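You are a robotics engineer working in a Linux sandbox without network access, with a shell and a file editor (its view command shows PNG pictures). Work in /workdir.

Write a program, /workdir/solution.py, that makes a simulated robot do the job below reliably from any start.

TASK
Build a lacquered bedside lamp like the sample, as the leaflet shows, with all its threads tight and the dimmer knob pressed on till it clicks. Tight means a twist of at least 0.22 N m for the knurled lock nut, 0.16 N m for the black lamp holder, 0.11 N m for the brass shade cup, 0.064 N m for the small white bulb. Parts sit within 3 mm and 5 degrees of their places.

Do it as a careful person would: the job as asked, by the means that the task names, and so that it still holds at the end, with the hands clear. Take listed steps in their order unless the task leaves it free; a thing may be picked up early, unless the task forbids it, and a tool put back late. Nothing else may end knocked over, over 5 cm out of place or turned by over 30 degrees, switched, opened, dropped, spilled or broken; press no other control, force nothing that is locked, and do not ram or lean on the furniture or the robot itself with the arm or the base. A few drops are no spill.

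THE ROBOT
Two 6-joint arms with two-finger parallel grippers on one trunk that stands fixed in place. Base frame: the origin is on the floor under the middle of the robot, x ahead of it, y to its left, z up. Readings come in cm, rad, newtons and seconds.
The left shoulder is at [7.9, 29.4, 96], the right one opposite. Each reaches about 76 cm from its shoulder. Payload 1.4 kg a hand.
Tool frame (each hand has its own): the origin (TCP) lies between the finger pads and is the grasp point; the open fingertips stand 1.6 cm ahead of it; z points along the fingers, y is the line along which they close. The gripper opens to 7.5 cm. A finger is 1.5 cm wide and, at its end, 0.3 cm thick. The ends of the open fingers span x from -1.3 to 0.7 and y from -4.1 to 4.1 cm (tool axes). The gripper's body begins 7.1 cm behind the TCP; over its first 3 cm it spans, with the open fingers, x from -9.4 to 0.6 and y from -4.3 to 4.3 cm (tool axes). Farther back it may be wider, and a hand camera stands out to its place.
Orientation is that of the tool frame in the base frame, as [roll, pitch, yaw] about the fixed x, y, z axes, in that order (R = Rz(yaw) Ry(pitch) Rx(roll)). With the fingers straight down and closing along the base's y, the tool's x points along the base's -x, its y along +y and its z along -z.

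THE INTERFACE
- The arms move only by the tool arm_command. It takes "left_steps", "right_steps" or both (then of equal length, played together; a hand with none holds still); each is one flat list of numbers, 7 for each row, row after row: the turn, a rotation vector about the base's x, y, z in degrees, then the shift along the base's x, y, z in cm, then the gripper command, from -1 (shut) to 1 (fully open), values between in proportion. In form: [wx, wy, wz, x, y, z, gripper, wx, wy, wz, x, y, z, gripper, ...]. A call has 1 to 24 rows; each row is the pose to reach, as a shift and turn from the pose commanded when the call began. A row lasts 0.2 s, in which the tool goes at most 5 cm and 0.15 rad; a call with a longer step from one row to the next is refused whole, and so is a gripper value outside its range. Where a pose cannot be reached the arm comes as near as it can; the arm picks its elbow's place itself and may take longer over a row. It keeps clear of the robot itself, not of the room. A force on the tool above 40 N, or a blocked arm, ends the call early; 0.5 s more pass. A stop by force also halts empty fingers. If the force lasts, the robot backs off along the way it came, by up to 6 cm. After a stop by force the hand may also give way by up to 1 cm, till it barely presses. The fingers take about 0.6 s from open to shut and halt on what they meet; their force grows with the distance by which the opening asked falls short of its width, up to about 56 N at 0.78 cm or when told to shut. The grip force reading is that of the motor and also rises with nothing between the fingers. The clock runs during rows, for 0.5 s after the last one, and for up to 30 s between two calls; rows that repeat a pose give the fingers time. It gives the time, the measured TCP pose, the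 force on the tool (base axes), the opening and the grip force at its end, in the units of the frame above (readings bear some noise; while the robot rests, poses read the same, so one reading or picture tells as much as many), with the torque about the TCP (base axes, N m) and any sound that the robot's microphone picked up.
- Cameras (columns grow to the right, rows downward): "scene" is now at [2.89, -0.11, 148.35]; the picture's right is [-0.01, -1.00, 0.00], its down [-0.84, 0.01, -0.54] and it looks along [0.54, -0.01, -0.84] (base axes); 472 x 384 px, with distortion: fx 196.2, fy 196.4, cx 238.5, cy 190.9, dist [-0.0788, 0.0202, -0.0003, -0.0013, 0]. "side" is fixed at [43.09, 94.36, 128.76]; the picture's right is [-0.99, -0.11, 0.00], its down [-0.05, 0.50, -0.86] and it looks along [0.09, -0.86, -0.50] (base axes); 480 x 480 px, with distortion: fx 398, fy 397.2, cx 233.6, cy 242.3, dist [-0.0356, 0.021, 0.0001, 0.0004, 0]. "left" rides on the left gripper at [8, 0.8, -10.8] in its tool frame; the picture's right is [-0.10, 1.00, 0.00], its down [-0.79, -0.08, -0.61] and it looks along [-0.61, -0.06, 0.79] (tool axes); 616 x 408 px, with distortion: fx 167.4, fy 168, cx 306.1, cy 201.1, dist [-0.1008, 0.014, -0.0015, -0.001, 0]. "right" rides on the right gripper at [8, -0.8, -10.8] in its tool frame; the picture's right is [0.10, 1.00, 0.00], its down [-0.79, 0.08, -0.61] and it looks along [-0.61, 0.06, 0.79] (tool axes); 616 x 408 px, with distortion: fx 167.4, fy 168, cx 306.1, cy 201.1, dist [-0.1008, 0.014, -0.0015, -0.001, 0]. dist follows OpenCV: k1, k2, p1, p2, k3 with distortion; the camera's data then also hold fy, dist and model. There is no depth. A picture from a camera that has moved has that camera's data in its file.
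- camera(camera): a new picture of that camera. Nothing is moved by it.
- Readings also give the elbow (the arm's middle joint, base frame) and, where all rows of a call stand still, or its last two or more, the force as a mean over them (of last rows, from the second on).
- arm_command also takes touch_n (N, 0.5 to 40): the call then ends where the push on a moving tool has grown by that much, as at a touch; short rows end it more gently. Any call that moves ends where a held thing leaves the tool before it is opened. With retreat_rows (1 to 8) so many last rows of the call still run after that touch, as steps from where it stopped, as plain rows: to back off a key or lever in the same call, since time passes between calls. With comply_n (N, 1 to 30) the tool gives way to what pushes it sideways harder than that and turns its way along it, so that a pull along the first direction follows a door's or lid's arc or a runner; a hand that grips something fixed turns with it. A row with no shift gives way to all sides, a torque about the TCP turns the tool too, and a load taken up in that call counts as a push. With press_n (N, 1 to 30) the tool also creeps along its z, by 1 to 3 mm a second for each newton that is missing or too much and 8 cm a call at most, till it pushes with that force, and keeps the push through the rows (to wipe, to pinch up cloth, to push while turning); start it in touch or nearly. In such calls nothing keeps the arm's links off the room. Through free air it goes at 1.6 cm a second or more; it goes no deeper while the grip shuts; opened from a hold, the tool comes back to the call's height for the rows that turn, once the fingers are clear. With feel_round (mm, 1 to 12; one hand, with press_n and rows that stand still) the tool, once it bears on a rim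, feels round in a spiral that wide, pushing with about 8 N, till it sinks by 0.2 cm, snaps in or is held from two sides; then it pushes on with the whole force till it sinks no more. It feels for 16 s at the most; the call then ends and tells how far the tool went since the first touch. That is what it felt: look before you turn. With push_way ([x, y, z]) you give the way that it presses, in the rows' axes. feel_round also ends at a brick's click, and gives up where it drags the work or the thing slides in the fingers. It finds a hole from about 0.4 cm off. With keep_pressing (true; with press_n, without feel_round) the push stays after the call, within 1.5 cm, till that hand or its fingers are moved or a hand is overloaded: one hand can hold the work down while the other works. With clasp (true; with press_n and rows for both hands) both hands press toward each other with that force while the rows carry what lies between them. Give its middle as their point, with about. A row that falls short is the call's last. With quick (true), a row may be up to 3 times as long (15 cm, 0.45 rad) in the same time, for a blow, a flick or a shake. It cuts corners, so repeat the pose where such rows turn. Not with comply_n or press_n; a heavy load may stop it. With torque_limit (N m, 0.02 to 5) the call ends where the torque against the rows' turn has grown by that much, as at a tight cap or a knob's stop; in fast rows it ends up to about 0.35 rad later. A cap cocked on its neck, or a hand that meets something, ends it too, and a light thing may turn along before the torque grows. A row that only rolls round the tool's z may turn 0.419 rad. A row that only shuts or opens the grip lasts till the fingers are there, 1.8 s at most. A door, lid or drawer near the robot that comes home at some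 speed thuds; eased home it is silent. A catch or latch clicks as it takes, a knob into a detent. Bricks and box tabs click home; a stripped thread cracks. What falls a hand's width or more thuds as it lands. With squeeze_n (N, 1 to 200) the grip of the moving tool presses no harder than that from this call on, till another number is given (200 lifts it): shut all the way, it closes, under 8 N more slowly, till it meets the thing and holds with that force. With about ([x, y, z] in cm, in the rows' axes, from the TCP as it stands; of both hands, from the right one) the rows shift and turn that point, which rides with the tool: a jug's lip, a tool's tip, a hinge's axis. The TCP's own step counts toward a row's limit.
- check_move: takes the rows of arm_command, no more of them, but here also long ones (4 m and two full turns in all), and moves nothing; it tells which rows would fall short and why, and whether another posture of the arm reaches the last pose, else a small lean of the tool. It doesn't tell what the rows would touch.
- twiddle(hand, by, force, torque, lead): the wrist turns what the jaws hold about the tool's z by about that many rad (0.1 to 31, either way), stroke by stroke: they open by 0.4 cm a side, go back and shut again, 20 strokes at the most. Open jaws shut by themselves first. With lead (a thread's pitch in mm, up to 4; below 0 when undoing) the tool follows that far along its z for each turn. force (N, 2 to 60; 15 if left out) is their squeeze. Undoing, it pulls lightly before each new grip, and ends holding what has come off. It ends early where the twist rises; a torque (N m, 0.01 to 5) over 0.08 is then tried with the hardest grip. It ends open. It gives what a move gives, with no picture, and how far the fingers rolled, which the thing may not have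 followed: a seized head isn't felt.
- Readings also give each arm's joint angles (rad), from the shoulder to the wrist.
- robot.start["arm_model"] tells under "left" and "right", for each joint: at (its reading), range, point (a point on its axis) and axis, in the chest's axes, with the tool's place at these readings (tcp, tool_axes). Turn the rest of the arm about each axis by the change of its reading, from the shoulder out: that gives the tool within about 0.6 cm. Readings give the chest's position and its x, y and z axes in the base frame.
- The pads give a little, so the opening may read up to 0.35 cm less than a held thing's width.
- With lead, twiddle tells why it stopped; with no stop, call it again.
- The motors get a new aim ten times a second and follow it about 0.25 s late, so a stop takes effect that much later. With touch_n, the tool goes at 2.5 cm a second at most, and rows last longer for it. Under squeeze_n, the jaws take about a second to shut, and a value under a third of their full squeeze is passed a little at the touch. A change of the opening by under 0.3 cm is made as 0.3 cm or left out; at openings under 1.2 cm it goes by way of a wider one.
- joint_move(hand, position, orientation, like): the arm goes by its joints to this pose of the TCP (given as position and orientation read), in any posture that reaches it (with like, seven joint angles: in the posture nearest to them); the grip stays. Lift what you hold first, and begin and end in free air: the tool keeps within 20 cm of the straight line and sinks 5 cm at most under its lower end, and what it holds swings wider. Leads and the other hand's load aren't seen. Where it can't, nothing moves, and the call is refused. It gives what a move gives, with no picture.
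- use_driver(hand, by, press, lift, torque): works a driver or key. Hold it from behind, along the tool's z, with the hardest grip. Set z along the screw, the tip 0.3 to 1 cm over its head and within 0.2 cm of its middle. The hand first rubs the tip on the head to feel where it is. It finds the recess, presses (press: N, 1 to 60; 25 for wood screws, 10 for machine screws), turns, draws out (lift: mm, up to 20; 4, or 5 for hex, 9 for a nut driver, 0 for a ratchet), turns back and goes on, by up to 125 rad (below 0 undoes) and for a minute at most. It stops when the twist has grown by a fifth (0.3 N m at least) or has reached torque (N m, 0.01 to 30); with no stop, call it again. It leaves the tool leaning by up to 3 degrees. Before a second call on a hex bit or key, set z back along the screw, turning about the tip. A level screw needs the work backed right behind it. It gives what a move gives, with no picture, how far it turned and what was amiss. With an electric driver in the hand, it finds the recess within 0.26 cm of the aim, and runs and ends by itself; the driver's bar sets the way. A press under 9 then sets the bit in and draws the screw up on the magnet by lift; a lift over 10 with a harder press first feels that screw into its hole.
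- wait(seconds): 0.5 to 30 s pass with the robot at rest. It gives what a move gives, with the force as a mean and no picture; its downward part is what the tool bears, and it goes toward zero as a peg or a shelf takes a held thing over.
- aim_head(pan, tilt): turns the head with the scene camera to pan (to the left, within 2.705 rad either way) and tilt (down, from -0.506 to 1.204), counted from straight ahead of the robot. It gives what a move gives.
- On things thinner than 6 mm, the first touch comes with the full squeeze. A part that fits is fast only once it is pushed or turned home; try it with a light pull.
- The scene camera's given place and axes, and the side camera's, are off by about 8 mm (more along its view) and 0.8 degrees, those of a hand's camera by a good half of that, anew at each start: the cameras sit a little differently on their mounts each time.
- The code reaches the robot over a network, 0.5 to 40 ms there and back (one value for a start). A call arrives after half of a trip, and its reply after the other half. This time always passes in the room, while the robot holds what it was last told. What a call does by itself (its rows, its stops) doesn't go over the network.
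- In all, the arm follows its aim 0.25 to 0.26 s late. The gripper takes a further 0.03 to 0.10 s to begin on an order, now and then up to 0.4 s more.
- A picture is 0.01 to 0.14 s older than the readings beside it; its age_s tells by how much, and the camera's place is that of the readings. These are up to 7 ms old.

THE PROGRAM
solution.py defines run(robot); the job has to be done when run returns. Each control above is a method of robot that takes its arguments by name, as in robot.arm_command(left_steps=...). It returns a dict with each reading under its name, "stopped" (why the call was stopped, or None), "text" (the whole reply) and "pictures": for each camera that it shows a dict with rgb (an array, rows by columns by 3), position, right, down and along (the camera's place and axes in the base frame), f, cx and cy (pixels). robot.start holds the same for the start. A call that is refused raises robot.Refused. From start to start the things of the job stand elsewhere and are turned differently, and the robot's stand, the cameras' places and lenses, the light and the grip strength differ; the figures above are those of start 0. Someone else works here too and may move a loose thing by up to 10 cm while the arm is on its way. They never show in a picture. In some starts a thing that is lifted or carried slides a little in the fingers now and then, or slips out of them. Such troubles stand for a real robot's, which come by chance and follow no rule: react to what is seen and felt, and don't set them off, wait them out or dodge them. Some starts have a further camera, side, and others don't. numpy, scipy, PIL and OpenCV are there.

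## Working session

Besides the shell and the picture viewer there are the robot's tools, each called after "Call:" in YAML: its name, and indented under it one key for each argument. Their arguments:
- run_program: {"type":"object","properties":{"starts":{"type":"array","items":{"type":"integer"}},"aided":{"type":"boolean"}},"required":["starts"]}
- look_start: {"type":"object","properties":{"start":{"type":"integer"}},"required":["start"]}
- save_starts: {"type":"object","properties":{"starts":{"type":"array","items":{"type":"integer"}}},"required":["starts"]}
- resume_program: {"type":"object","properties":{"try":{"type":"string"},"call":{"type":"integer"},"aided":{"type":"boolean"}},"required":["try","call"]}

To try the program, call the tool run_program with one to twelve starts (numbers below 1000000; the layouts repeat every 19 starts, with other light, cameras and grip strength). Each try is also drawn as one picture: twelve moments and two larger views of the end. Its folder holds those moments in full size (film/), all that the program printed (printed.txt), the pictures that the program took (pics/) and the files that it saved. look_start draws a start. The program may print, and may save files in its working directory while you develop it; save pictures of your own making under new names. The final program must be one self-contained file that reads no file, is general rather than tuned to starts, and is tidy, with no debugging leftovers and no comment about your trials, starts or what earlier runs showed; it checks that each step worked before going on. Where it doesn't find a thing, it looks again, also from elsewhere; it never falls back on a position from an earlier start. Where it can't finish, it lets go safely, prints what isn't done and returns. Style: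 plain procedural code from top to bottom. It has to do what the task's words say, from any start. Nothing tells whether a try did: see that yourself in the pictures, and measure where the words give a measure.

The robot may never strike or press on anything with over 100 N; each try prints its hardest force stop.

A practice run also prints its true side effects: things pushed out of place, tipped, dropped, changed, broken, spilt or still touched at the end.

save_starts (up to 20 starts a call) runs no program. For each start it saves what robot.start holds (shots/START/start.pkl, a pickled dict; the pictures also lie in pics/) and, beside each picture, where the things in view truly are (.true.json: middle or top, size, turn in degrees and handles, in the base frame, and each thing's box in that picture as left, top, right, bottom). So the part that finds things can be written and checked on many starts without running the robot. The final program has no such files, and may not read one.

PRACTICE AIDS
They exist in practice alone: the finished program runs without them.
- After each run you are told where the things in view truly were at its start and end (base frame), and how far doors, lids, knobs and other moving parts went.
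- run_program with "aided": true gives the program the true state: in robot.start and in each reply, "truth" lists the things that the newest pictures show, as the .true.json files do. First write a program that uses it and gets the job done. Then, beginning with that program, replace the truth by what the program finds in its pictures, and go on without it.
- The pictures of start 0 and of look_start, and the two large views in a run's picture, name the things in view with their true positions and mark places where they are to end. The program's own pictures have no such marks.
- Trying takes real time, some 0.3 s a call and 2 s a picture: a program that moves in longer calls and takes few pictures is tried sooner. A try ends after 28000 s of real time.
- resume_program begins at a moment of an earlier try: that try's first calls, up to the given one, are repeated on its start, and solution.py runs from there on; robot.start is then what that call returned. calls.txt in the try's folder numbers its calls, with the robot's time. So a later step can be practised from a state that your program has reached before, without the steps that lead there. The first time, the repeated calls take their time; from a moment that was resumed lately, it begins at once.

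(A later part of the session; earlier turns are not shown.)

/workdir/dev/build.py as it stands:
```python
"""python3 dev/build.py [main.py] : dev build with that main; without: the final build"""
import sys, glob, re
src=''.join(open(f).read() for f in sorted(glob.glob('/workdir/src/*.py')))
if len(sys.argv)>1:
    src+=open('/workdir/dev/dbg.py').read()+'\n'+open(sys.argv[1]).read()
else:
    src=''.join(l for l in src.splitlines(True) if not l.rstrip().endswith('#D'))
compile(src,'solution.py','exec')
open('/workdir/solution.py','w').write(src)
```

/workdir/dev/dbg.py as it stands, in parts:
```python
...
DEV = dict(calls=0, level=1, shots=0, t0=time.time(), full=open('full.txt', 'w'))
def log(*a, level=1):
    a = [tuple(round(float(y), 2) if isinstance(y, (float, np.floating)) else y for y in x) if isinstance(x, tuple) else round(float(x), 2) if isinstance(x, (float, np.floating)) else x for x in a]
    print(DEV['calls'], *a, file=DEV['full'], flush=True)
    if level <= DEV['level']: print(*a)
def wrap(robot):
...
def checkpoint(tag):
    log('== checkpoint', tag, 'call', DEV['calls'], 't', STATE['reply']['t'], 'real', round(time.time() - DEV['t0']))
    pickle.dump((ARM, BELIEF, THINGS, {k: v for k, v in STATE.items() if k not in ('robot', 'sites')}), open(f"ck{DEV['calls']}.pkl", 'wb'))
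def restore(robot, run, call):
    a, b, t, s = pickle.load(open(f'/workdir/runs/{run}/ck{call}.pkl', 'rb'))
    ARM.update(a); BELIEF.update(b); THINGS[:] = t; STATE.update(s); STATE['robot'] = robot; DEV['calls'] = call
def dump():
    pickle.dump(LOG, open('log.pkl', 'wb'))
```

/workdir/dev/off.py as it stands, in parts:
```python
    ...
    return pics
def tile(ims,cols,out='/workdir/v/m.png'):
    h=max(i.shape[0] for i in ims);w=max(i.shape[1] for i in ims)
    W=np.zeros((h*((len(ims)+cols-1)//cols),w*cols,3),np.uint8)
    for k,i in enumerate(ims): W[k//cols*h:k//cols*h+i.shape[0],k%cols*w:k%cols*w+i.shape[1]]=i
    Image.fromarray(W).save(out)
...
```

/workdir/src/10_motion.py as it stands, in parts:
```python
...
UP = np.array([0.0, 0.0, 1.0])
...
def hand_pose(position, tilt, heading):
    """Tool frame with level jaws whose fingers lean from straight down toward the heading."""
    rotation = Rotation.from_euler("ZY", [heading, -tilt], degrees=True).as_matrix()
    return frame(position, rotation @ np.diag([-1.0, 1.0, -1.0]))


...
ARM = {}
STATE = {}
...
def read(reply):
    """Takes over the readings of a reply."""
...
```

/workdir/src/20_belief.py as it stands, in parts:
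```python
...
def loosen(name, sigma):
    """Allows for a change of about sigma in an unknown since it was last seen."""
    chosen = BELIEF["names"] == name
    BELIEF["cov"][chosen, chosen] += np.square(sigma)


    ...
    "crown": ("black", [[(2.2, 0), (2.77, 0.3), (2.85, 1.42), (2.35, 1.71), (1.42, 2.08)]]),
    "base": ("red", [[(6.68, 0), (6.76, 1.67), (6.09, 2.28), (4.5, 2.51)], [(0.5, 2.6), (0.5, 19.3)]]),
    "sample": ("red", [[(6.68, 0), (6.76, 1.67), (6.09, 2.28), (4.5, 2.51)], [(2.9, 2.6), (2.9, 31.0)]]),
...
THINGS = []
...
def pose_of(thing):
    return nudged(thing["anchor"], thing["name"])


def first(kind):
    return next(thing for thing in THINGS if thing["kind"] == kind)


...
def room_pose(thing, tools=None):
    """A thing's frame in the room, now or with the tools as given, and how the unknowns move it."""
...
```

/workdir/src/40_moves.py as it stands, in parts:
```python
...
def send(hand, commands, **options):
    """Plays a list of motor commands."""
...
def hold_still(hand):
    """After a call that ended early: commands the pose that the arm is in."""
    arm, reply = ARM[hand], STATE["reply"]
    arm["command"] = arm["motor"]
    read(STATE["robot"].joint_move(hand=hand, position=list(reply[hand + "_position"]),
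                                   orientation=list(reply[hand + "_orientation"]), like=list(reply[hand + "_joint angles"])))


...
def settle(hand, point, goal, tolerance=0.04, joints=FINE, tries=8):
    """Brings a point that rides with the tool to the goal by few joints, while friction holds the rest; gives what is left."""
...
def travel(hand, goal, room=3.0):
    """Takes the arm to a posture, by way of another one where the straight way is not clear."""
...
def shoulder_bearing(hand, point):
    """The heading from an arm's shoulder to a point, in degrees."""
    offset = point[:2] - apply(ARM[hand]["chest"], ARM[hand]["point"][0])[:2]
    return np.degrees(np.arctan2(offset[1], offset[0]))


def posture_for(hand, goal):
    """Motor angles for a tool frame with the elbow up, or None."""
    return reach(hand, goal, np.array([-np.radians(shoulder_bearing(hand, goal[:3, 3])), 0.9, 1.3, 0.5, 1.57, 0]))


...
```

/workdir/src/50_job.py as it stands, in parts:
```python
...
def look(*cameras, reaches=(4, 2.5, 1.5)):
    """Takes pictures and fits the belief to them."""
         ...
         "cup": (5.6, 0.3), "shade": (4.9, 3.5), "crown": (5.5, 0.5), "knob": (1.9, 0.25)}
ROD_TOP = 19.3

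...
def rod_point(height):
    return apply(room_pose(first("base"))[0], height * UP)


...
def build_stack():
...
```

```bash
cd /workdir && ls runs/010_start0 && head -60 runs/010_start0/full.txt
```

```text
calls.txt
ck31.pkl
film
film.png
full.txt
log.pkl
o0033l.jpg
o0035l.jpg
o0040l.jpg
o0044l.jpg
p0033.pkl
p0035.pkl
p0040.pkl
p0044.pkl
pics
printed.txt
solution.py
31 == checkpoint survey call 31 t 48.4 real 52
31 []
31   plan cone 0 (0.4, 'left', 41, -33.34)
33   hover (0.83, 36) [0.01 0.01]
35   low (0.78, 36) [0.   0.01]
35     settle [ 0.28 -0.31 -0.27] [  0.    20.3    0.   -38.65  -7.15   0.  ] [  5.18  12.64  13.03 -27.47   7.78   9.35]
36     settle [ 0.02 -0.06 -0.08] [ 0.    4.59  0.   -6.79 -2.39  0.  ] [  3.85  15.73   4.06 -13.87 -11.57   8.13]
37     settle [ 0.04 -0.02  0.03] [ 0.   -0.15  0.   -2.02  0.    0.  ] [  4.21  15.67   4.06 -17.15  -9.34   8.41]
38   gripped [ 0.04 -0.02  0.03] 5.42 16.6 [0.92 0.03 1.6 ]
40   lifted (0.66, 21) 5.42 [-0.03  0.01  0.02  0.    0.   -0.  ]
40     via [ 49.     8.63 113.64] 0.2
44   over (0.5, 24) (0.84, 16) [-0.04  0.02  0.02 -0.    0.    0.  ] [54.9   4.42 74.  ]
44     settle [ 0.28  0.13 -0.33] [ 0.    8.03  0.   -8.7  13.35  0.  ] [ -5.8   23.28   6.67 -19.43  10.7  -10.76]
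45     settle [ 0.05  0.03 -0.04] [ 0.    1.03  0.   -1.26  2.74  0.  ] [ -6.24  23.32   8.49 -21.88  14.41 -10.32]
46     settle [ 0.03  0.05 -0.01] [ 0.    0.26  0.   -0.17  3.05  0.  ] [ -5.96  23.08   9.75 -23.13  17.33 -10.1 ]
47     settle [-0.05 -0.02  0.01] [ 0.   -0.6   0.    1.7  -2.42  0.  ] [ -6.16  22.17   9.5  -20.91  17.02  -8.7 ]
48     settle [-0.01 -0.01 -0.04] [ 0.    0.64  0.    0.21 -1.09  0.  ] [-5.41 -9.44  5.43 18.83 -6.93 -8.14]
49     settle [-0.03  0.02 -0.02] [0.   0.09 0.   1.5  0.08 0.  ] [-5.1  10.97  8.73 15.94 -4.75 -7.88]
50     settle [-0.03  0.01 -0.02] [ 0.    0.13  0.    1.27 -0.43  0.  ] [-4.91 11.18  8.38 17.58 -4.63 -7.74]
51     settle [-0.03 -0.   -0.02] [ 0.    0.16  0.    1.04 -0.95  0.  ] [-4.72 11.39  8.05 20.48 -4.51 -7.59]
51     settle [-0.03 -0.   -1.02] [ 0.   19.16  0.    0.    0.    0.  ] [-4.72 11.39  8.05 20.48 -4.51 -7.59]
52     settle [-0.05 -0.   -0.99] [ 0.   18.65  0.    0.    0.    0.  ] [-5.1  29.48 10.94 18.01 -4.77 -7.88]
52   peck 0.0 0.0 [-0.03 -0.   -0.02] [-0.05 -0.   -0.99] [-1.6, 0.2, 3.7]
52     settle [-0.14  0.04  0.01] [ 0.   -1.58  0.    6.43 -1.32  0.  ] [-5.1  29.48 10.94 18.01 -4.77 -7.88]
53     settle [-0.1   0.   -0.01] [ 0.   -0.82  0.    4.16 -2.4   0.  ] [-4.15 -9.36  3.37 31.02 -4.13 -7.16]
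54     settle [-0.12  0.01 -0.03] [ 0.   -0.56  0.    4.89 -2.3   0.  ] [ -3.81 -14.51   5.77  32.72 -10.19  -6.89]
55     settle [-0.1   0.   -0.02] [ 0.   -0.48  0.    4.03 -2.55  0.  ] [ -3.99 -14.26   4.44  38.12 -12.61  -7.03]
56     settle [-0.11 -0.02 -0.01] [ 0.   -0.62  0.    3.9  -3.5   0.  ] [ -4.76 -14.28   4.1   42.5  -18.4   -9.18]
57     settle [-0.08 -0.03 -0.01] [ 0.   -0.37  0.    2.7  -3.52  0.  ] [ -4.76 -13.88   2.44  47.05 -21.9   -9.18]
58     settle [-0.05  0.05 -0.02] [ 0.   -0.39  0.    2.99  1.47  0.  ] [ -3.53 -15.02   4.85  46.44 -20.53  -7.43]
59     settle [-0.02  0.07 -0.02] [ 0.   -0.32  0.    2.38  3.24  0.  ] [ -3.25 -15.59   6.25  47.58 -17.73  -6.43]
60     settle [-0.01  0.   -0.02] [ 0.    0.2   0.    0.51 -0.18  0.  ] [ -2.28 -14.68   5.61  48.71   9.21  -6.45]
60     settle [-0.01  0.   -1.02] [ 0.   19.12  0.    0.    0.    0.  ] [ -2.28 -14.68   5.61  48.71   9.21  -6.45]
61     settle [-0.03 -0.04 -0.98] [ 0.   18.33  0.    0.    0.    0.  ] [-3.31 29.85  7.41 46.95  7.17 -6.45]
61   peck -0.1 0.0 [-0.01  0.   -0.02] [-0.03 -0.04 -0.98] [2.2, -2.0, 4.5]
61     settle [ 0.15 -0.13  0.02] [ 0.    1.56  0.   -8.69 -2.95  0.  ] [-3.31 29.85  7.41 46.95  7.17 -6.45]
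62     settle [ 0.1  -0.1   0.02] [ 0.    1.12  0.   -6.3  -2.63  0.  ] [ -3.39  30.03   8.75 -21.69  -8.97  -6.53]
63     settle [-0.02 -0.05  0.02] [ 0.   -0.16  0.   -0.36 -2.79  0.  ] [ -3.86  29.2   10.01 -22.32 -10.5   -7.71]
64     settle [-0.01  0.01  0.01] [ 0.   -0.44  0.    0.84  0.39  0.  ] [ -3.25  30.48   7.   -18.61 -10.89  -7.26]
64     settle [-0.01  0.01 -0.99] [ 0.  18.5  0.   0.   0.   0. ] [ -3.25  30.48   7.   -18.61 -10.89  -7.26]
65     settle [-0.25  0.14 -0.94] [ 0.   17.83  0.    0.    0.    0.  ] [ -3.23  44.2    8.64  -7.47 -10.8   -7.31]
65   peck 0.1 0.0 [-0.01  0.01  0.01] [-0.25  0.14 -0.94] [-3.3, 0.4, 5.7]
65     settle [-0.43  0.13  0.06] [ 0.   -5.64  0.   20.14 -4.25  0.  ] [ -3.23  44.2    8.64  -7.47 -10.8   -7.31]
66     settle [-0.39  0.13 -0.02] [ 0.   -3.84  0.   18.33 -3.32  0.  ] [ -3.07 -14.22   5.24  36.36 -14.28  -6.43]
67     settle [-0.28  0.12 -0.05] [ 0.   -2.26  0.   13.62 -0.67  0.  ] [ -2.62 -16.47   5.44  47.88 -15.64  -7.58]
68     settle [-0.    0.03 -0.04] [0.   0.51 0.   0.62 1.51 0.  ] [ -2.49 -15.63   5.09  48.72 -13.21  -5.85]
68     settle [-0.    0.03 -1.04] [ 0.   19.47  0.    0.    0.    0.  ] [ -2.49 -15.63   5.09  48.72 -13.21  -5.85]
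69     settle [ 0.01  0.03 -0.97] [ 0.   18.28  0.    0.    0.    0.  ] [ -2.31  30.35   5.89  47.78 -13.13  -5.69]
69   peck -0.05 -0.09 [-0.    0.03 -0.04] [ 0.01  0.03 -0.97] [-0.5, -0.2, 3.8]
69     settle [0.09 0.19 0.03] [ 0.   -0.89  0.    0.62 11.83  0.  ] [ -2.31  30.35   5.89  47.78 -13.13  -5.69]
70     settle [ 0.05  0.14 -0.02] [0.   0.12 0.   0.81 8.15 0.  ] [ -2.87 -12.33   5.59  48.85  14.32  -6.14]
71     settle [ 0.06  0.14 -0.02] [0.   0.12 0.   0.62 8.5  0.  ] [ -2.36 -12.14   5.27  48.97  22.17  -6.53]
72     settle [ 0.09  0.09 -0.02] [ 0.    0.71  0.   -1.61  6.55  0.  ] [ -2.1  -10.28   2.64  49.75  29.2   -7.1 ]
73     settle [-0.16 -0.22 -0.01] [  0.    -0.08   0.     1.8  -15.22   0.  ] [ -2.88  11.81   2.54 -11.65  15.29  -7.73]
74     settle [-0.17 -0.19 -0.04] [  0.     0.29   0.     2.75 -13.57   0.  ] [ -2.57  10.15   6.62  12.37 -19.41  -6.7 ]
75     settle [-0.16 -0.16 -0.03] [  0.     0.1    0.     2.68 -11.95   0.  ] [ -2.49  10.11   6.3   18.06 -31.56  -7.41]
76     settle [ 0.08  0.25 -0.01] [ 0.   -0.77  0.    2.54 14.54  0.  ] [ -2.1   10.54   4.96  21.39 -17.82  -5.56]
77     settle [ 0.05  0.19 -0.05] [ 0.    0.18  0.    2.37 10.78  0.  ] [ -1.52 -13.16   6.34  22.25  18.08  -5.88]
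77     settle [ 0.05  0.19 -1.05] [ 0.   19.75  0.    0.    0.    0.  ] [ -1.52 -13.16   6.34  22.25  18.08  -5.88]
78     settle [ 0.03  0.1  -0.97] [ 0.   18.31  0.    0.    0.    0.  ] [-3.48 32.44  3.73 23.94 15.47 -6.62]
```

View /workdir/runs/010_start0/film.png

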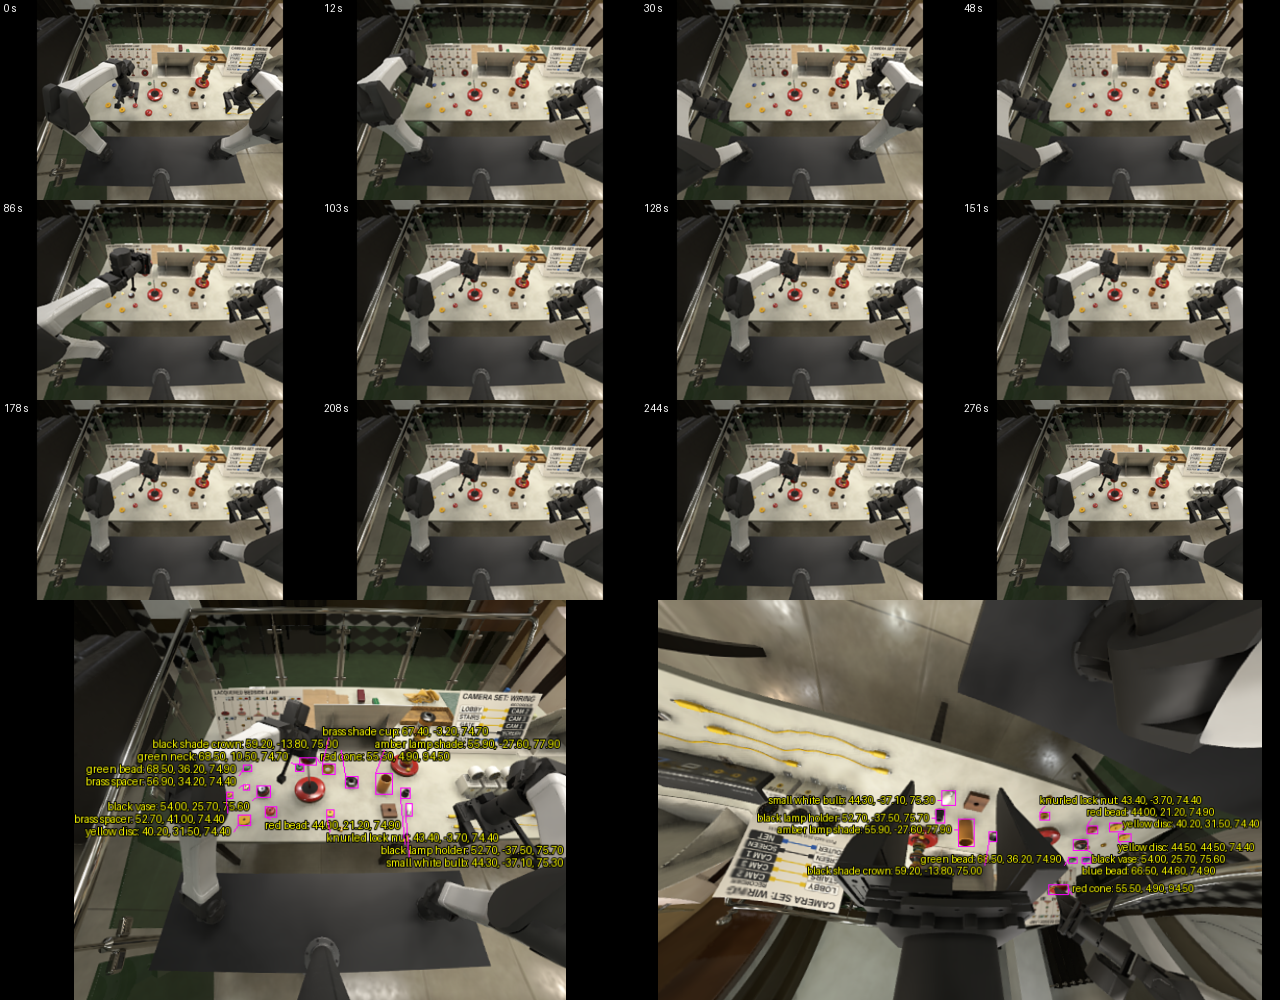

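```bash
cd /workdir && cat > dev/crop.py <<'E'
"""crop.py cols x0 y0 x1 y1 scale files... -> v/m.png"""
import sys, cv2, numpy as np
cols,x0,y0,x1,y1=map(int,sys.argv[1:6]);s=float(sys.argv[6]);ims=[]
for f in sys.argv[7:]:
    im=cv2.resize(cv2.imread(f)[y0:y1,x0:x1],None,fx=s,fy=s,interpolation=cv2.INTER_AREA if s<1 else cv2.INTER_CUBIC)
    cv2.putText(im,f.split('/')[-1][:-4],(3,14),0,.5,(255,255,255),1);ims.append(im)
h=max(i.shape[0] for i in ims);w=max(i.shape[1] for i in ims)
W=np.zeros((h*((len(ims)+cols-1)//cols),w*cols,3),np.uint8)
for k,i in enumerate(ims): W[k//cols*h:k//cols*h+i.shape[0],k%cols*w:k%cols*w+i.shape[1]]=i
cv2.imwrite('/workdir/v/m.png',W)
E
python3 dev/crop.py 2 380 250 860 816 1.0 runs/010_start0/o00*.jpg
```

```text
(no output)
```

View /workdir/v/m.png

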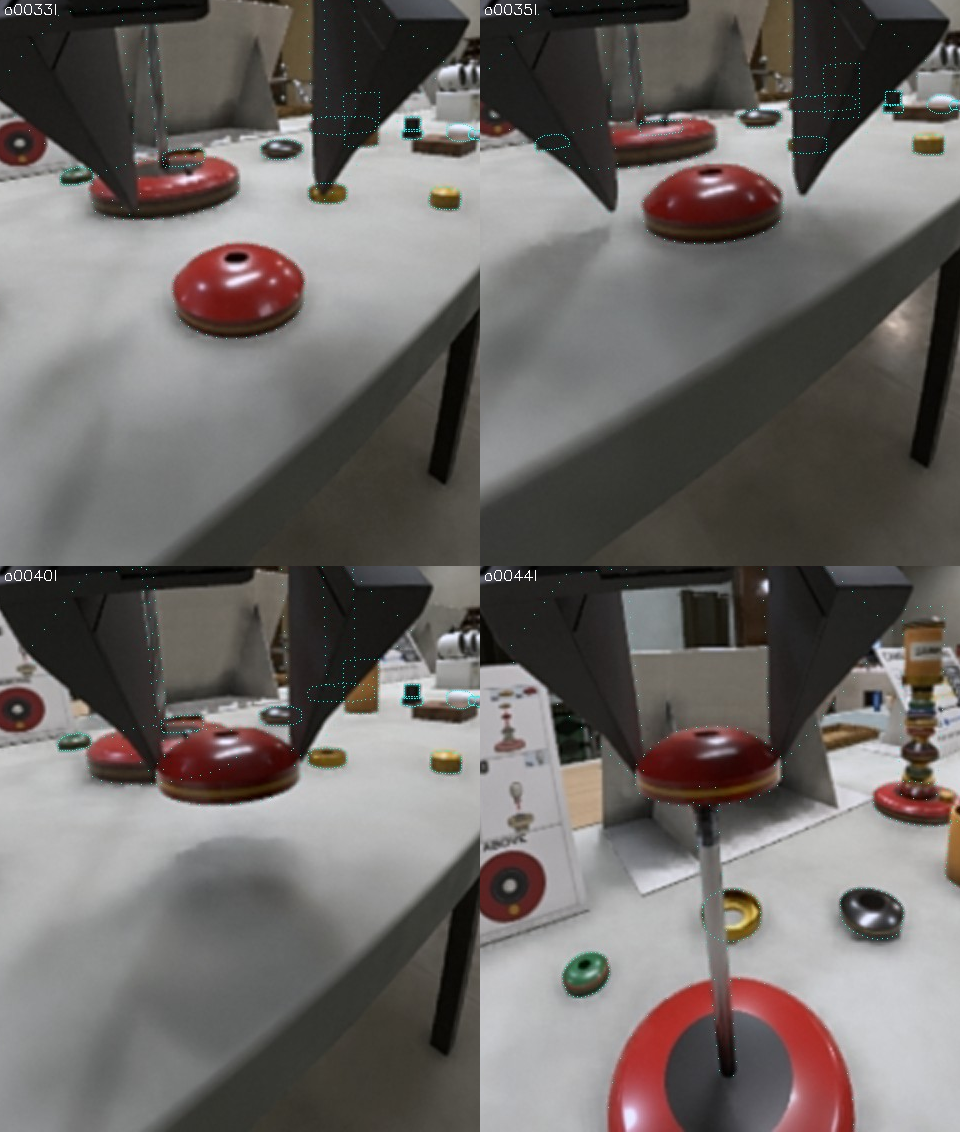

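```bash
cd /workdir && sed -i 's/^ROD_TOP = 19.3/ROD_TOP = 19.6/' src/50_job.py && sed -i 's/\[(0.5, 2.6), (0.5, 19.3)\]/[(0.5, 2.6), (0.5, 19.6)]/' src/20_belief.py && cat > dev/m2.py <<'E'
def find_hole(hand, thing, heading, top):
    foot = pose_of(thing)[:3, 3]
    left = settle(hand, foot, rod_point(top + 0.3), 0.03)
    look(hand)
    log('before', left, room_pose(thing)[0][:3,3] - rod_point(top))
    checkpoint('hover')
    r = STATE['robot'].arm_command(**{hand+'_steps': [0,0,0,0,0,0,ARM[hand]['grip']]*2}, press_n=3, feel_round=4, push_way=[0,0,-1])
    read(r)
    log('after', r['stopped'], r['t'], room_pose(thing)[0][:3,3] - rod_point(top), r[hand+'_force'])
    m = ARM[hand]['motor']
    hold_still(hand)
    log('resync', (ARM[hand]['motor']-m)*1000, STATE['reply']['t'], STATE['reply']['stopped'])
    b=rod_point(0); loosen(first("base")["name"], [0.1, 0.1, 0, 0, 0, 0])
    look(hand)
    log('look', room_pose(thing)[0][:3,3] - rod_point(top), rod_point(0)-b)
STACK = STACK[:3]
def run(robot):
    robot = wrap(robot); DEV['save'] = True
    restore(robot, '010_start0', 31)
    try:
        build_stack()
    finally:
        dump()
E
python3 dev/build.py dev/m2.py
```

```text
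(no output)
```

Call:
resume_program:
  try: "010_start0"
  call: 31

```text
start 0: the program ran to its end; ended at 198 s after 97 calls; force stops 0; side effects: none; picture: runs/011_start0/film.png
truly, at the start (base frame, cm): red cone middle [37.6, 9.6, 74.9], turned 43.0 degrees; yellow disc middle [44.5, 44.5, 74.4], turned -46.0 degrees; green bead middle [68.5, 36.2, 74.9], turned -47.0 degrees; brass spacer middle [56.9, 34.2, 74.4], turned 66.0 degrees; black vase middle [54.0, 25.7, 75.6], turned -28.0 degrees; brass spacer middle [52.7, 41.0, 74.4], turned 56.0 degrees; red bead middle [44.0, 21.2, 74.9], turned -10.0 degrees; yellow disc middle [40.2, 31.5, 74.4], turned -21.0 degrees; blue bead middle [66.5, 44.6, 74.9], turned -105.0 degrees; green neck middle [68.5, 10.5, 74.7], turned 16.0 degrees; amber lamp shade middle [55.9, -27.6, 77.9], turned -107.0 degrees; black shade crown middle [59.2, -13.8, 75.0], turned 63.0 degrees; knurled lock nut middle [43.4, -3.7, 74.4], turned 81.0 degrees; black lamp holder middle [52.7, -37.5, 75.7], turned 28.0 degrees; brass shade cup middle [67.4, -3.2, 74.7], turned -7.0 degrees; small white bulb middle [44.3, -37.1, 75.3], turned -118.0 degrees
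truly, at the end (base frame, cm): red cone middle [55.1, 5.0, 77.4], turned 45.0 degrees; yellow disc middle [44.5, 44.5, 74.4], turned -46.0 degrees; green bead middle [71.5, 4.4, 74.9], turned -91.0 degrees; brass spacer middle [56.9, 34.2, 74.4], turned 66.0 degrees; black vase middle [54.0, 25.7, 75.6], turned -28.0 degrees; brass spacer middle [52.7, 41.0, 74.4], turned 56.0 degrees; red bead middle [44.0, 21.2, 74.9], turned -10.0 degrees; yellow disc middle [58.2, 4.0, 77.9], turned -41.0 degrees; blue bead middle [66.5, 44.6, 74.9], turned -105.0 degrees; green neck middle [68.5, 10.5, 74.7], turned 16.0 degrees; amber lamp shade middle [55.9, -27.6, 77.9], turned -107.0 degrees; black shade crown middle [59.2, -13.8, 75.0], turned 63.0 degrees; knurled lock nut middle [43.4, -3.7, 74.4], turned 81.0 degrees; black lamp holder middle [52.7, -37.5, 75.7], turned 28.0 degrees; brass shade cup middle [67.4, -3.2, 74.7], turned -7.0 degrees; small white bulb middle [44.3, -37.1, 75.3], turned -118.0 degrees
    0.04 -0.03] 5.42 16.8 [ 0.91 -0.    1.64]
  lifted (0.59, 21) 5.42 [-0.05  0.    0.01 -0.    0.    0.  ]
  over (0.49, 23) (0.82, 16) [-0.06  0.01  0.01 -0.    0.    0.  ] [54.88  4.42 74.  ]
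before [ 0.04  0.01 -0.6 ] [-0.05 -0.04  0.88]
== checkpoint hover call 59 t 84.7 real 57
after None 97.4 [-0.15  0.23 -4.85] [0.0, -0.1, 1.8]
resync [ 1.32 -1.48  1.29 -0.81 -1.45 -0.51] 98.1 None
look [-0.15  0.16 -4.79] [0.02 0.01 0.  ]
  placed None [0. 0. 0.] [54.86  4.42 74.  ]
== checkpoint cone 0 call 66 t 103.5 real 75
  plan disc 1 (0.1, 'left', 41, 1.78)
  hover (0.78, 36) [0.03 0.05]
  low (0.66, 36) [0.03 0.05]
  gripped [0.03 0.01 0.07] 4.78 16.8 [0.79 0.01 1.62]
  lifted (0.86, 22) 4.78 [ 0.01  0.02  0.01  0.   -0.   -0.  ]
  over (0.49, 23) (0.84, 16) [ 0.    0.03 -0.    0.   -0.01 -0.  ] [54.89  4.43 74.  ]
before [ 0.02 -0.01  0.05] [-0.05  0.04  0.21]
== checkpoint hover call 93 t 136.7 real 103
   >> 94 arm_command ['the left tool went since the first touch: [0.73, -0.47, -0.98]', 'stopped in row 2 (left hand): it sank and bears again, or is held from two sides; the commanded pose is now the measured one']
after stopped in row 2 (left hand): it sank and bears again, or is held from two sides; the commanded pose is now the measured one 145.3 [ 1.52 -0.81 -1.21] [0.3, -0.3, -0.5]
resync [-0.56  0.32 -0.91  0.6  -0.4  -0.4 ] 146.0 None
look [ 1.53 -0.85 -1.18] [-0.  0. -0.]
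  placed None [0. 0. 0.] [54.85  4.44 74.  ]
== checkpoint disc 1 call 100 t 152.7 real 122
  plan green bead 2 (0.1, 'left', 41, 4.95)
  hover (0.61, 36) [ 0.02 -0.03]
  low (0.46, 36) [ 0.03 -0.02]
  gripped [ 0.02 -0.04 -0.03] 4.1 16.3 [0.98 0.05 1.75]
  lifted (0.67, 26) 4.1 [ 0.04  0.01  0.03  0.    0.   -0.  ]
  over (0.36, 21) (0.88, 18) [ 0.04 -0.01  0.02 -0.    0.    0.  ] [54.87  4.43 74.  ]
before [ 0.05 -0.07  0.15] [-0.04  0.08  0.22]
== checkpoint hover call 121 t 183.2 real 149
   >> 122 arm_command ['the left tool went since the first touch: [0.56, -0.33, -0.57]', 'stopped in row 2 (left hand): it sank and bears again, or is held from two sides; the commanded pose is now the measured one']
after stopped in row 2 (left hand): it sank and bears again, or is held from two sides; the commanded pose is now the measured one 190.6 [ 1.18 -0.58 -0.66] [-0.1, -0.3, 0.5]
resync [-0.21 -1.43  2.56 -3.11  0.87 -0.16] 191.4 None
look [ 1.17 -0.59 -0.63] [ 0.03 -0.02  0.  ]
  placed (0.12, 8) [0. 0. 0.] [54.85  4.42 74.  ]
== checkpoint green bead 2 call 128 t 197.6 real 169
```

```bash
cd /workdir; cut -c1-170 runs/011_start0/full.txt | head -100
```

```text
31   plan cone 0 (0.4, 'left', 41, -33.34)
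33   hover (0.82, 36) [0.01 0.  ]
35   low (0.76, 36) [0.01 0.01]
35     settle [ 0.34 -0.15 -0.31] [  0.    20.49   0.   -36.65   2.97   0.  ] [  3.12  14.52  13.83 -29.63  -6.62  11.75]
36     settle [ 0.05  0.03 -0.05] [ 0.    2.42  0.   -3.37  3.23  0.  ] [  3.18  15.91  10.49 -24.83  -6.36  11.63]
37     settle [0.08 0.   0.  ] [ 0.    1.28  0.   -4.37  2.71  0.  ] [  3.09  16.46   2.89 -12.71   9.24  11.5 ]
38     settle [ 0.06  0.02 -0.01] [ 0.    1.02  0.   -2.74  2.87  0.  ] [  3.34  17.48   3.29 -18.51   9.41  11.69]
39     settle [0.03 0.06 0.08] [ 0.   -3.62  0.    3.99  4.23  0.  ] [  2.46  13.07   5.48 -19.02   8.86  11.01]
40     settle [ 0.07 -0.02  0.11] [ 0.   -2.92  0.   -0.58  1.08  0.  ] [  2.05 -15.55   4.4   14.3    7.63   6.81]
41     settle [ 0.11 -0.02  0.12] [ 0.   -2.87  0.   -2.18  2.25  0.  ] [  3.46 -18.4    3.34  15.27   9.45   6.35]
42     settle [0.05 0.01 0.07] [ 0.   -2.12  0.    0.36  2.09  0.  ] [  2.99 -21.95   3.61 -13.26   9.     5.95]
43     settle [-0.    0.04 -0.03] [0.   0.48 0.   0.68 1.81 0.  ] [  2.49 -21.13   3.06 -11.66   7.89   5.54]
44   gripped [-0.    0.04 -0.03] 5.42 16.8 [ 0.91 -0.    1.64]
46   lifted (0.59, 21) 5.42 [-0.05  0.    0.01 -0.    0.    0.  ]
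46     via [ 48.95   8.66 113.69] 0.2
50   over (0.49, 23) (0.82, 16) [-0.06  0.01  0.01 -0.    0.    0.  ] [54.88  4.42 74.  ]
50     settle [ 0.29  0.16 -0.24] [ 0.    6.07  0.   -8.11 15.23  0.  ] [ -7.1   18.72  13.95 -27.65  -9.91  12.18]
51     settle [-0.01  0.12 -0.18] [0.   2.68 0.   2.77 5.65 0.  ] [ -4.73  22.62  10.51 -21.11  18.71  11.64]
52     settle [-0.01 -0.07  0.29] [ 0.   -5.22  0.   -0.54 -4.04  0.  ] [-4.74 17.91  9.4  14.31 15.03 10.13]
53     settle [ 0.03 -0.12  0.3 ] [ 0.   -4.81  0.   -3.1  -5.12  0.  ] [ -4.03 -14.73   4.82  17.61  -8.84   9.11]
54     settle [ 0.03 -0.08  0.25] [ 0.   -4.15  0.   -2.56 -3.41  0.  ] [ -4.63 -19.11   5.66 -18.39 -12.12   7.86]
55     settle [0.09 0.07 0.25] [ 0.   -4.36  0.   -1.65  5.88  0.  ] [ -3.58 -23.1    5.36 -21.32  -5.69   8.68]
56     settle [0.02 0.06 0.19] [ 0.   -3.97  0.    1.07  3.6   0.  ] [ -4.39 -28.83   5.75 -20.48  10.21   8.04]
57     settle [-0.02  0.09  0.1 ] [ 0.   -2.52  0.    2.69  3.95  0.  ] [ -3.29 -34.44   9.46 -23.05  15.49   8.89]
58     settle [ 0.04  0.01 -0.6 ] [ 0.   11.81  0.   -2.04  1.39  0.  ] [ -3.44 -22.07   3.93  17.85  15.39   8.74]
59 before [ 0.04  0.01 -0.6 ] [-0.05 -0.04  0.88]
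59 == checkpoint hover call 59 t 84.7 real 57
60 after None 97.4 [-0.15  0.23 -4.85] [0.0, -0.1, 1.8]
61 resync [ 1.32 -1.48  1.29 -0.81 -1.45 -0.51] 98.1 None
62 look [-0.15  0.16 -4.79] [0.02 0.01 0.  ]
66   placed None [0. 0. 0.] [54.86  4.42 74.  ]
66 == checkpoint cone 0 call 66 t 103.5 real 75
66   plan disc 1 (0.1, 'left', 41, 1.78)
66     via [48.88 26.32 87.72] 0.1
68   hover (0.78, 36) [0.03 0.05]
70   low (0.66, 36) [0.03 0.05]
70     settle [ 0.35  0.21 -0.22] [  0.    19.14   0.   -35.07  12.43   0.  ] [ -8.12  12.54   9.6  -19.58   9.35 -11.06]
71     settle [ 0.03  0.01 -0.02] [ 0.    1.91  0.   -3.22  0.44  0.  ] [ -7.39  13.9   11.88 -25.94  11.81  -9.67]
72     settle [-0.   -0.04 -0.05] [ 0.    2.19  0.   -1.91 -2.38  0.  ] [ -7.92  15.91  11.37 -26.75   9.48 -10.09]
73     settle [ 0.07 -0.04  0.04] [ 0.   -0.27  0.   -3.11 -2.74  0.  ] [ -7.29  16.51   7.42 -19.67  11.1   -8.01]
74     settle [ 0.08 -0.07  0.05] [ 0.   -0.5   0.   -3.32 -4.58  0.  ] [ -6.54  16.2    7.02 -22.07  11.56  -7.42]
75     settle [ 0.09 -0.04  0.08] [ 0.   -1.54  0.   -2.93 -2.47  0.  ] [ -5.42  15.09   6.41 -23.65  -6.9   -6.54]
76     settle [-0.03 -0.05  0.01] [ 0.   -1.48  0.    3.06 -3.3   0.  ] [ -4.89 -14.29   7.8  -22.97  -6.56  -6.13]
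77     settle [0.02 0.02 0.06] [ 0.   -2.63  0.    1.68  1.27  0.  ] [ -4.92 -18.3    7.41  16.46  -7.95  -6.93]
78     settle [0.03 0.01 0.07] [ 0.   -2.42  0.    1.02  0.72  0.  ] [ -4.53 -20.74   7.    16.68  -7.71  -6.63]
79   gripped [0.03 0.01 0.07] 4.78 16.8 [0.79 0.01 1.62]
81   lifted (0.86, 22) 4.78 [ 0.01  0.02  0.01  0.   -0.   -0.  ]
81     via [56.49 13.7  99.8 ] 0.1
84   over (0.49, 23) (0.84, 16) [ 0.    0.03 -0.    0.   -0.01 -0.  ] [54.89  4.43 74.  ]
84     settle [-0.04 -0.21 -0.54] [  0.    11.15   0.    -3.64 -11.79   0.  ] [  7.56  18.33  19.8  -25.68  10.59 -12.45]
85     settle [-0.06 -0.12  0.09] [ 0.   -1.54  0.   -0.16 -7.36  0.  ] [  7.65  21.21  10.97 -17.24 -12.5  -10.8 ]
86     settle [0.05 0.03 0.07] [ 0.   -1.11  0.   -1.15  2.54  0.  ] [  7.23 -11.03   6.67 -14.21 -11.12 -11.14]
87     settle [0.05 0.04 0.07] [ 0.   -1.07  0.   -1.1   3.4   0.  ] [  7.03 -14.42   8.05 -16.02   8.41 -11.29]
88     settle [0.06 0.04 0.07] [ 0.   -1.04  0.   -1.28  3.58  0.  ] [  7.22 -15.28   7.71 -15.89  12.51 -11.15]
89     settle [ 0.02 -0.    0.06] [ 0.   -0.91  0.   -0.88  0.5   0.  ] [  5.48 -18.2    8.78 -17.86   9.61  -8.58]
90     settle [ 0.02 -0.01  0.06] [ 0.   -0.91  0.   -0.88  0.2   0.  ] [  5.77 -19.13   8.81 -17.89  11.02  -6.78]
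91     settle [ 0.02 -0.01  0.05] [ 0.   -0.75  0.   -0.81  0.21  0.  ] [  5.77 -21.52   9.2  -18.28  11.02  -6.78]
92     settle [ 0.02 -0.01  0.05] [ 0.   -0.71  0.   -1.    0.12  0.  ] [  5.61 -23.56   8.84 -18.14   9.92  -6.91]
93 before [ 0.02 -0.01  0.05] [-0.05  0.04  0.21]
93 == checkpoint hover call 93 t 136.7 real 103
94    >> 94 arm_command ['the left tool went since the first touch: [0.73, -0.47, -0.98]', 'stopped in row 2 (left hand): it sank and bears again, or is held from two sid
94 after stopped in row 2 (left hand): it sank and bears again, or is held from two sides; the commanded pose is now the measured one 145.3 [ 1.52 -0.81 -1.21] [0.3, -0.3
95 resync [-0.56  0.32 -0.91  0.6  -0.4  -0.4 ] 146.0 None
96 look [ 1.53 -0.85 -1.18] [-0.  0. -0.]
100   placed None [0. 0. 0.] [54.85  4.44 74.  ]
100 == checkpoint disc 1 call 100 t 152.7 real 122
100   plan green bead 2 (0.1, 'left', 41, 4.95)
100     via [37.93 22.16 99.73] 0.48
103   hover (0.61, 36) [ 0.02 -0.03]
105   low (0.46, 36) [ 0.03 -0.02]
105     settle [-0.03  0.   -0.94] [  0.    18.38   0.   -15.38   0.2    0.  ] [ -3.62  22.96  18.07 -27.51 -14.25  12.82]
106     settle [ 0.02 -0.04 -0.03] [ 0.    0.74  0.   -1.54 -2.67  0.  ] [ -4.2   27.13   9.29 -19.89 -13.37  13.94]
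107   gripped [ 0.02 -0.04 -0.03] 4.1 16.3 [0.98 0.05 1.75]
109   lifted (0.67, 26) 4.1 [ 0.04  0.01  0.03  0.    0.   -0.  ]
109     via [ 61.96  12.96 101.75] 0.1
112   over (0.36, 21) (0.88, 18) [ 0.04 -0.01  0.02 -0.    0.    0.  ] [54.87  4.43 74.  ]
112     settle [ 0.07 -0.28  0.29] [  0.    -3.59   0.    -7.84 -12.18   0.  ] [  7.63 -25.47  14.91 -25.22  10.64  11.19]
113     settle [-0.05 -0.06  0.28] [ 0.   -5.43  0.    1.08 -4.19  0.  ] [  6.72 -27.65   8.05 -17.55 -14.83   6.56]
114     settle [0.05 0.07 0.19] [ 0.   -3.55  0.   -0.29  4.61  0.  ] [  4.53 -30.33   6.64 -17.88 -17.15   6.41]
115     settle [-0.01  0.11 -0.21] [0.   3.26 0.   2.31 5.35 0.  ] [  5.28 -25.58   3.13 -11.68  13.03   7.03]
116     settle [-0.03  0.02 -0.1 ] [0.   1.56 0.   1.58 0.13 0.  ] [ 4.13 12.72  6.76 13.93  9.92  7.69]
117     settle [ 0.07 -0.03 -0.03] [ 0.    1.35  0.   -3.54  0.08  0.  ] [ 4.14 13.49  8.07 10.09  9.95  7.68]
118     settle [ 0.05 -0.09 -0.04] [ 0.    1.6   0.   -3.67 -3.09  0.  ] [  3.63  15.45   6.67 -17.78   5.02   6.5 ]
119     settle [ 0.05 -0.06 -0.02] [ 0.    1.22  0.   -3.39 -1.51  0.  ] [  4.14  16.43   7.29 -21.42  -7.15   7.68]
120     settle [ 0.05 -0.07  0.15] [ 0.   -2.08  0.   -3.28 -2.06  0.  ] [  3.61  14.34   7.71 -26.43  -8.47   7.25]
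121 before [ 0.05 -0.07  0.15] [-0.04  0.08  0.22]
121 == checkpoint hover call 121 t 183.2 real 149
122    >> 122 arm_command ['the left tool went since the first touch: [0.56, -0.33, -0.57]', 'stopped in row 2 (left hand): it sank and bears again, or is held from two s
122 after stopped in row 2 (left hand): it sank and bears again, or is held from two sides; the commanded pose is now the measured one 190.6 [ 1.18 -0.58 -0.66] [-0.1, -0
123 resync [-0.21 -1.43  2.56 -3.11  0.87 -0.16] 191.4 None
124 look [ 1.17 -0.59 -0.63] [ 0.03 -0.02  0.  ]
128   placed (0.12, 8) [0. 0. 0.] [54.85  4.42 74.  ]
128 == checkpoint green bead 2 call 128 t 197.6 real 169
```

```bash
cd /workdir
cat > dev/m2.py <<'E'
def run(robot):
    robot = wrap(robot); DEV['save'] = True
    restore(robot, '011_start0', 59)
    hand='left'; arm=ARM[hand]; m0=arm['motor'].copy()
    other='right'
    top=rod_point(ROD_TOP); hd=shoulder_bearing(other,top)+15
    a=np.array([np.cos(np.radians(hd)),np.sin(np.radians(hd)),0])
    travel(other, posture_for(other, hand_pose(top-9*a+2*UP,42,hd)))
    look('left','right')
    log(room_pose(THINGS[0])[0][:3,3]-rod_point(ROD_TOP))
    J=np.array([0,0,0,1,1,0.])
    for sgn in (1,-1):
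      for name,rows in (('A',[-45,-45,0,0]),('B',[-60,-60,-10,8,16]),('C',[-50,-50,20,20])):
        out=[]
        for k in range(6):
            d=np.array([0,1,2,-1,3,0])[k]*.001
            sc=J*np.array([0,0,0,1,.6,0])*.001
            if name=='A': rr=[-50,-50,0,12,18,20]
            else: rr=rows
            send(hand,[m0+sgn*r*sc+d*J for r in rr])
            out.append(((arm['command']-arm['motor'])*1000)[[3,4]])
        log(sgn,name,np.array(out).T.round(1).tolist(),(arm['motor']-m0)*1000)
      m=arm['motor'].copy(); send(hand,[m]*2); log('relax',(arm['motor']-m)*1000)
    dump()
E
python3 dev/build.py dev/m2.py
```

```text
(no output)
```

Call:
resume_program:
  try: "011_start0"
  call: 59

```text
start 0: the program ran to its end; ended at 149 s after 41 calls; force stops 0; side effects: ll cone is still touched; picture: runs/012_start0/film.png
truly, at the start (base frame, cm): red cone middle [37.6, 9.6, 74.9], turned 43.0 degrees; yellow disc middle [44.5, 44.5, 74.4], turned -46.0 degrees; green bead middle [68.5, 36.2, 74.9], turned -47.0 degrees; brass spacer middle [56.9, 34.2, 74.4], turned 66.0 degrees; black vase middle [54.0, 25.7, 75.6], turned -28.0 degrees; brass spacer middle [52.7, 41.0, 74.4], turned 56.0 degrees; red bead middle [44.0, 21.2, 74.9], turned -10.0 degrees; yellow disc middle [40.2, 31.5, 74.4], turned -21.0 degrees; blue bead middle [66.5, 44.6, 74.9], turned -105.0 degrees; green neck middle [68.5, 10.5, 74.7], turned 16.0 degrees; amber lamp shade middle [55.9, -27.6, 77.9], turned -107.0 degrees; black shade crown middle [59.2, -13.8, 75.0], turned 63.0 degrees; knurled lock nut middle [43.4, -3.7, 74.4], turned 81.0 degrees; black lamp holder middle [52.7, -37.5, 75.7], turned 28.0 degrees; brass shade cup middle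 [67.4, -3.2, 74.7], turned -7.0 degrees; small white bulb middle [44.3, -37.1, 75.3], turned -118.0 degrees
truly, at the end (base frame, cm): red cone middle [55.2, 5.1, 95.3], turned 45.0 degrees; yellow disc middle [44.5, 44.5, 74.4], turned -46.0 degrees; green bead middle [68.5, 36.2, 74.9], turned -47.0 degrees; brass spacer middle [56.9, 34.2, 74.4], turned 66.0 degrees; black vase middle [54.0, 25.7, 75.6], turned -28.0 degrees; brass spacer middle [52.7, 41.0, 74.4], turned 56.0 degrees; red bead middle [44.0, 21.2, 74.9], turned -10.0 degrees; yellow disc middle [40.2, 31.5, 74.4], turned -21.0 degrees; blue bead middle [66.5, 44.6, 74.9], turned -105.0 degrees; green neck middle [68.5, 10.5, 74.7], turned 16.0 degrees; amber lamp shade middle [55.9, -27.6, 77.9], turned -107.0 degrees; black shade crown middle [59.2, -13.8, 75.0], turned 63.0 degrees; knurled lock nut middle [43.4, -3.7, 74.4], turned 81.0 degrees; black lamp holder middle [52.7, -37.5, 75.7], turned 28.0 degrees; brass shade cup middle [67.4, -3.2, 74.7], turned -7.0 degrees; small white bulb middle [44.3, -37.1, 75.3], turned -118.0 degrees
[-0.08  0.06  0.74]
1 A [[16.3, 17.6, 23.8, 16.6, 12.9, 16.8], [14.9, 15.0, 10.3, 6.0, 11.8, 11.6]] [ 1.55  0.68 -0.93  3.25  0.35  0.41]
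1 B [[15.9, 17.9, 16.3, 12.0, 18.1, 24.2], [9.0, 13.0, 11.1, 11.5, 9.0, 11.8]] [ 0.75 -1.53  3.72 -8.17 -2.18 -0.18]
1 C [[23.5, 15.7, 21.2, 19.9, 22.6, 20.3], [12.1, 17.3, 12.1, 13.0, 17.4, 9.4]] [ 0.43 -0.05  2.31 -0.27  2.64 -0.45]
relax [ 1.45  1.06 -2.29  9.23 -0.06  1.1 ]
-1 A [[-25.5, -23.8, -26.2, -20.6, -25.4, -17.3], [-13.4, -13.8, -15.2, -14.2, -14.3, -16.8]] [ 1.64  0.25  2.38 -2.65  4.77 -0.28]
-1 B [[-26.7, -23.9, -25.1, -29.5, -29.0, -19.5], [-16.6, -9.1, -18.1, -16.4, -14.2, -14.3]] [ 1.55 -0.68  4.16  3.5   4.74 -0.37]
-1 C [[-30.7, -34.3, -30.5, -21.0, -18.8, -21.1], [-17.1, -10.8, -17.8, -11.7, -18.0, -16.9]] [2.38 1.13 0.73 1.13 4.89 1.06]
relax [-0.12 -0.92  2.02 -3.11  0.92 -0.09]
```

```bash
cd /workdir && ls runs/012_start0/*.jpg && python3 dev/crop.py 2 440 300 800 720 1.6 runs/012_start0/o00*.jpg
```

```text
runs/012_start0/o0062l.jpg
runs/012_start0/o0062r.jpg
```

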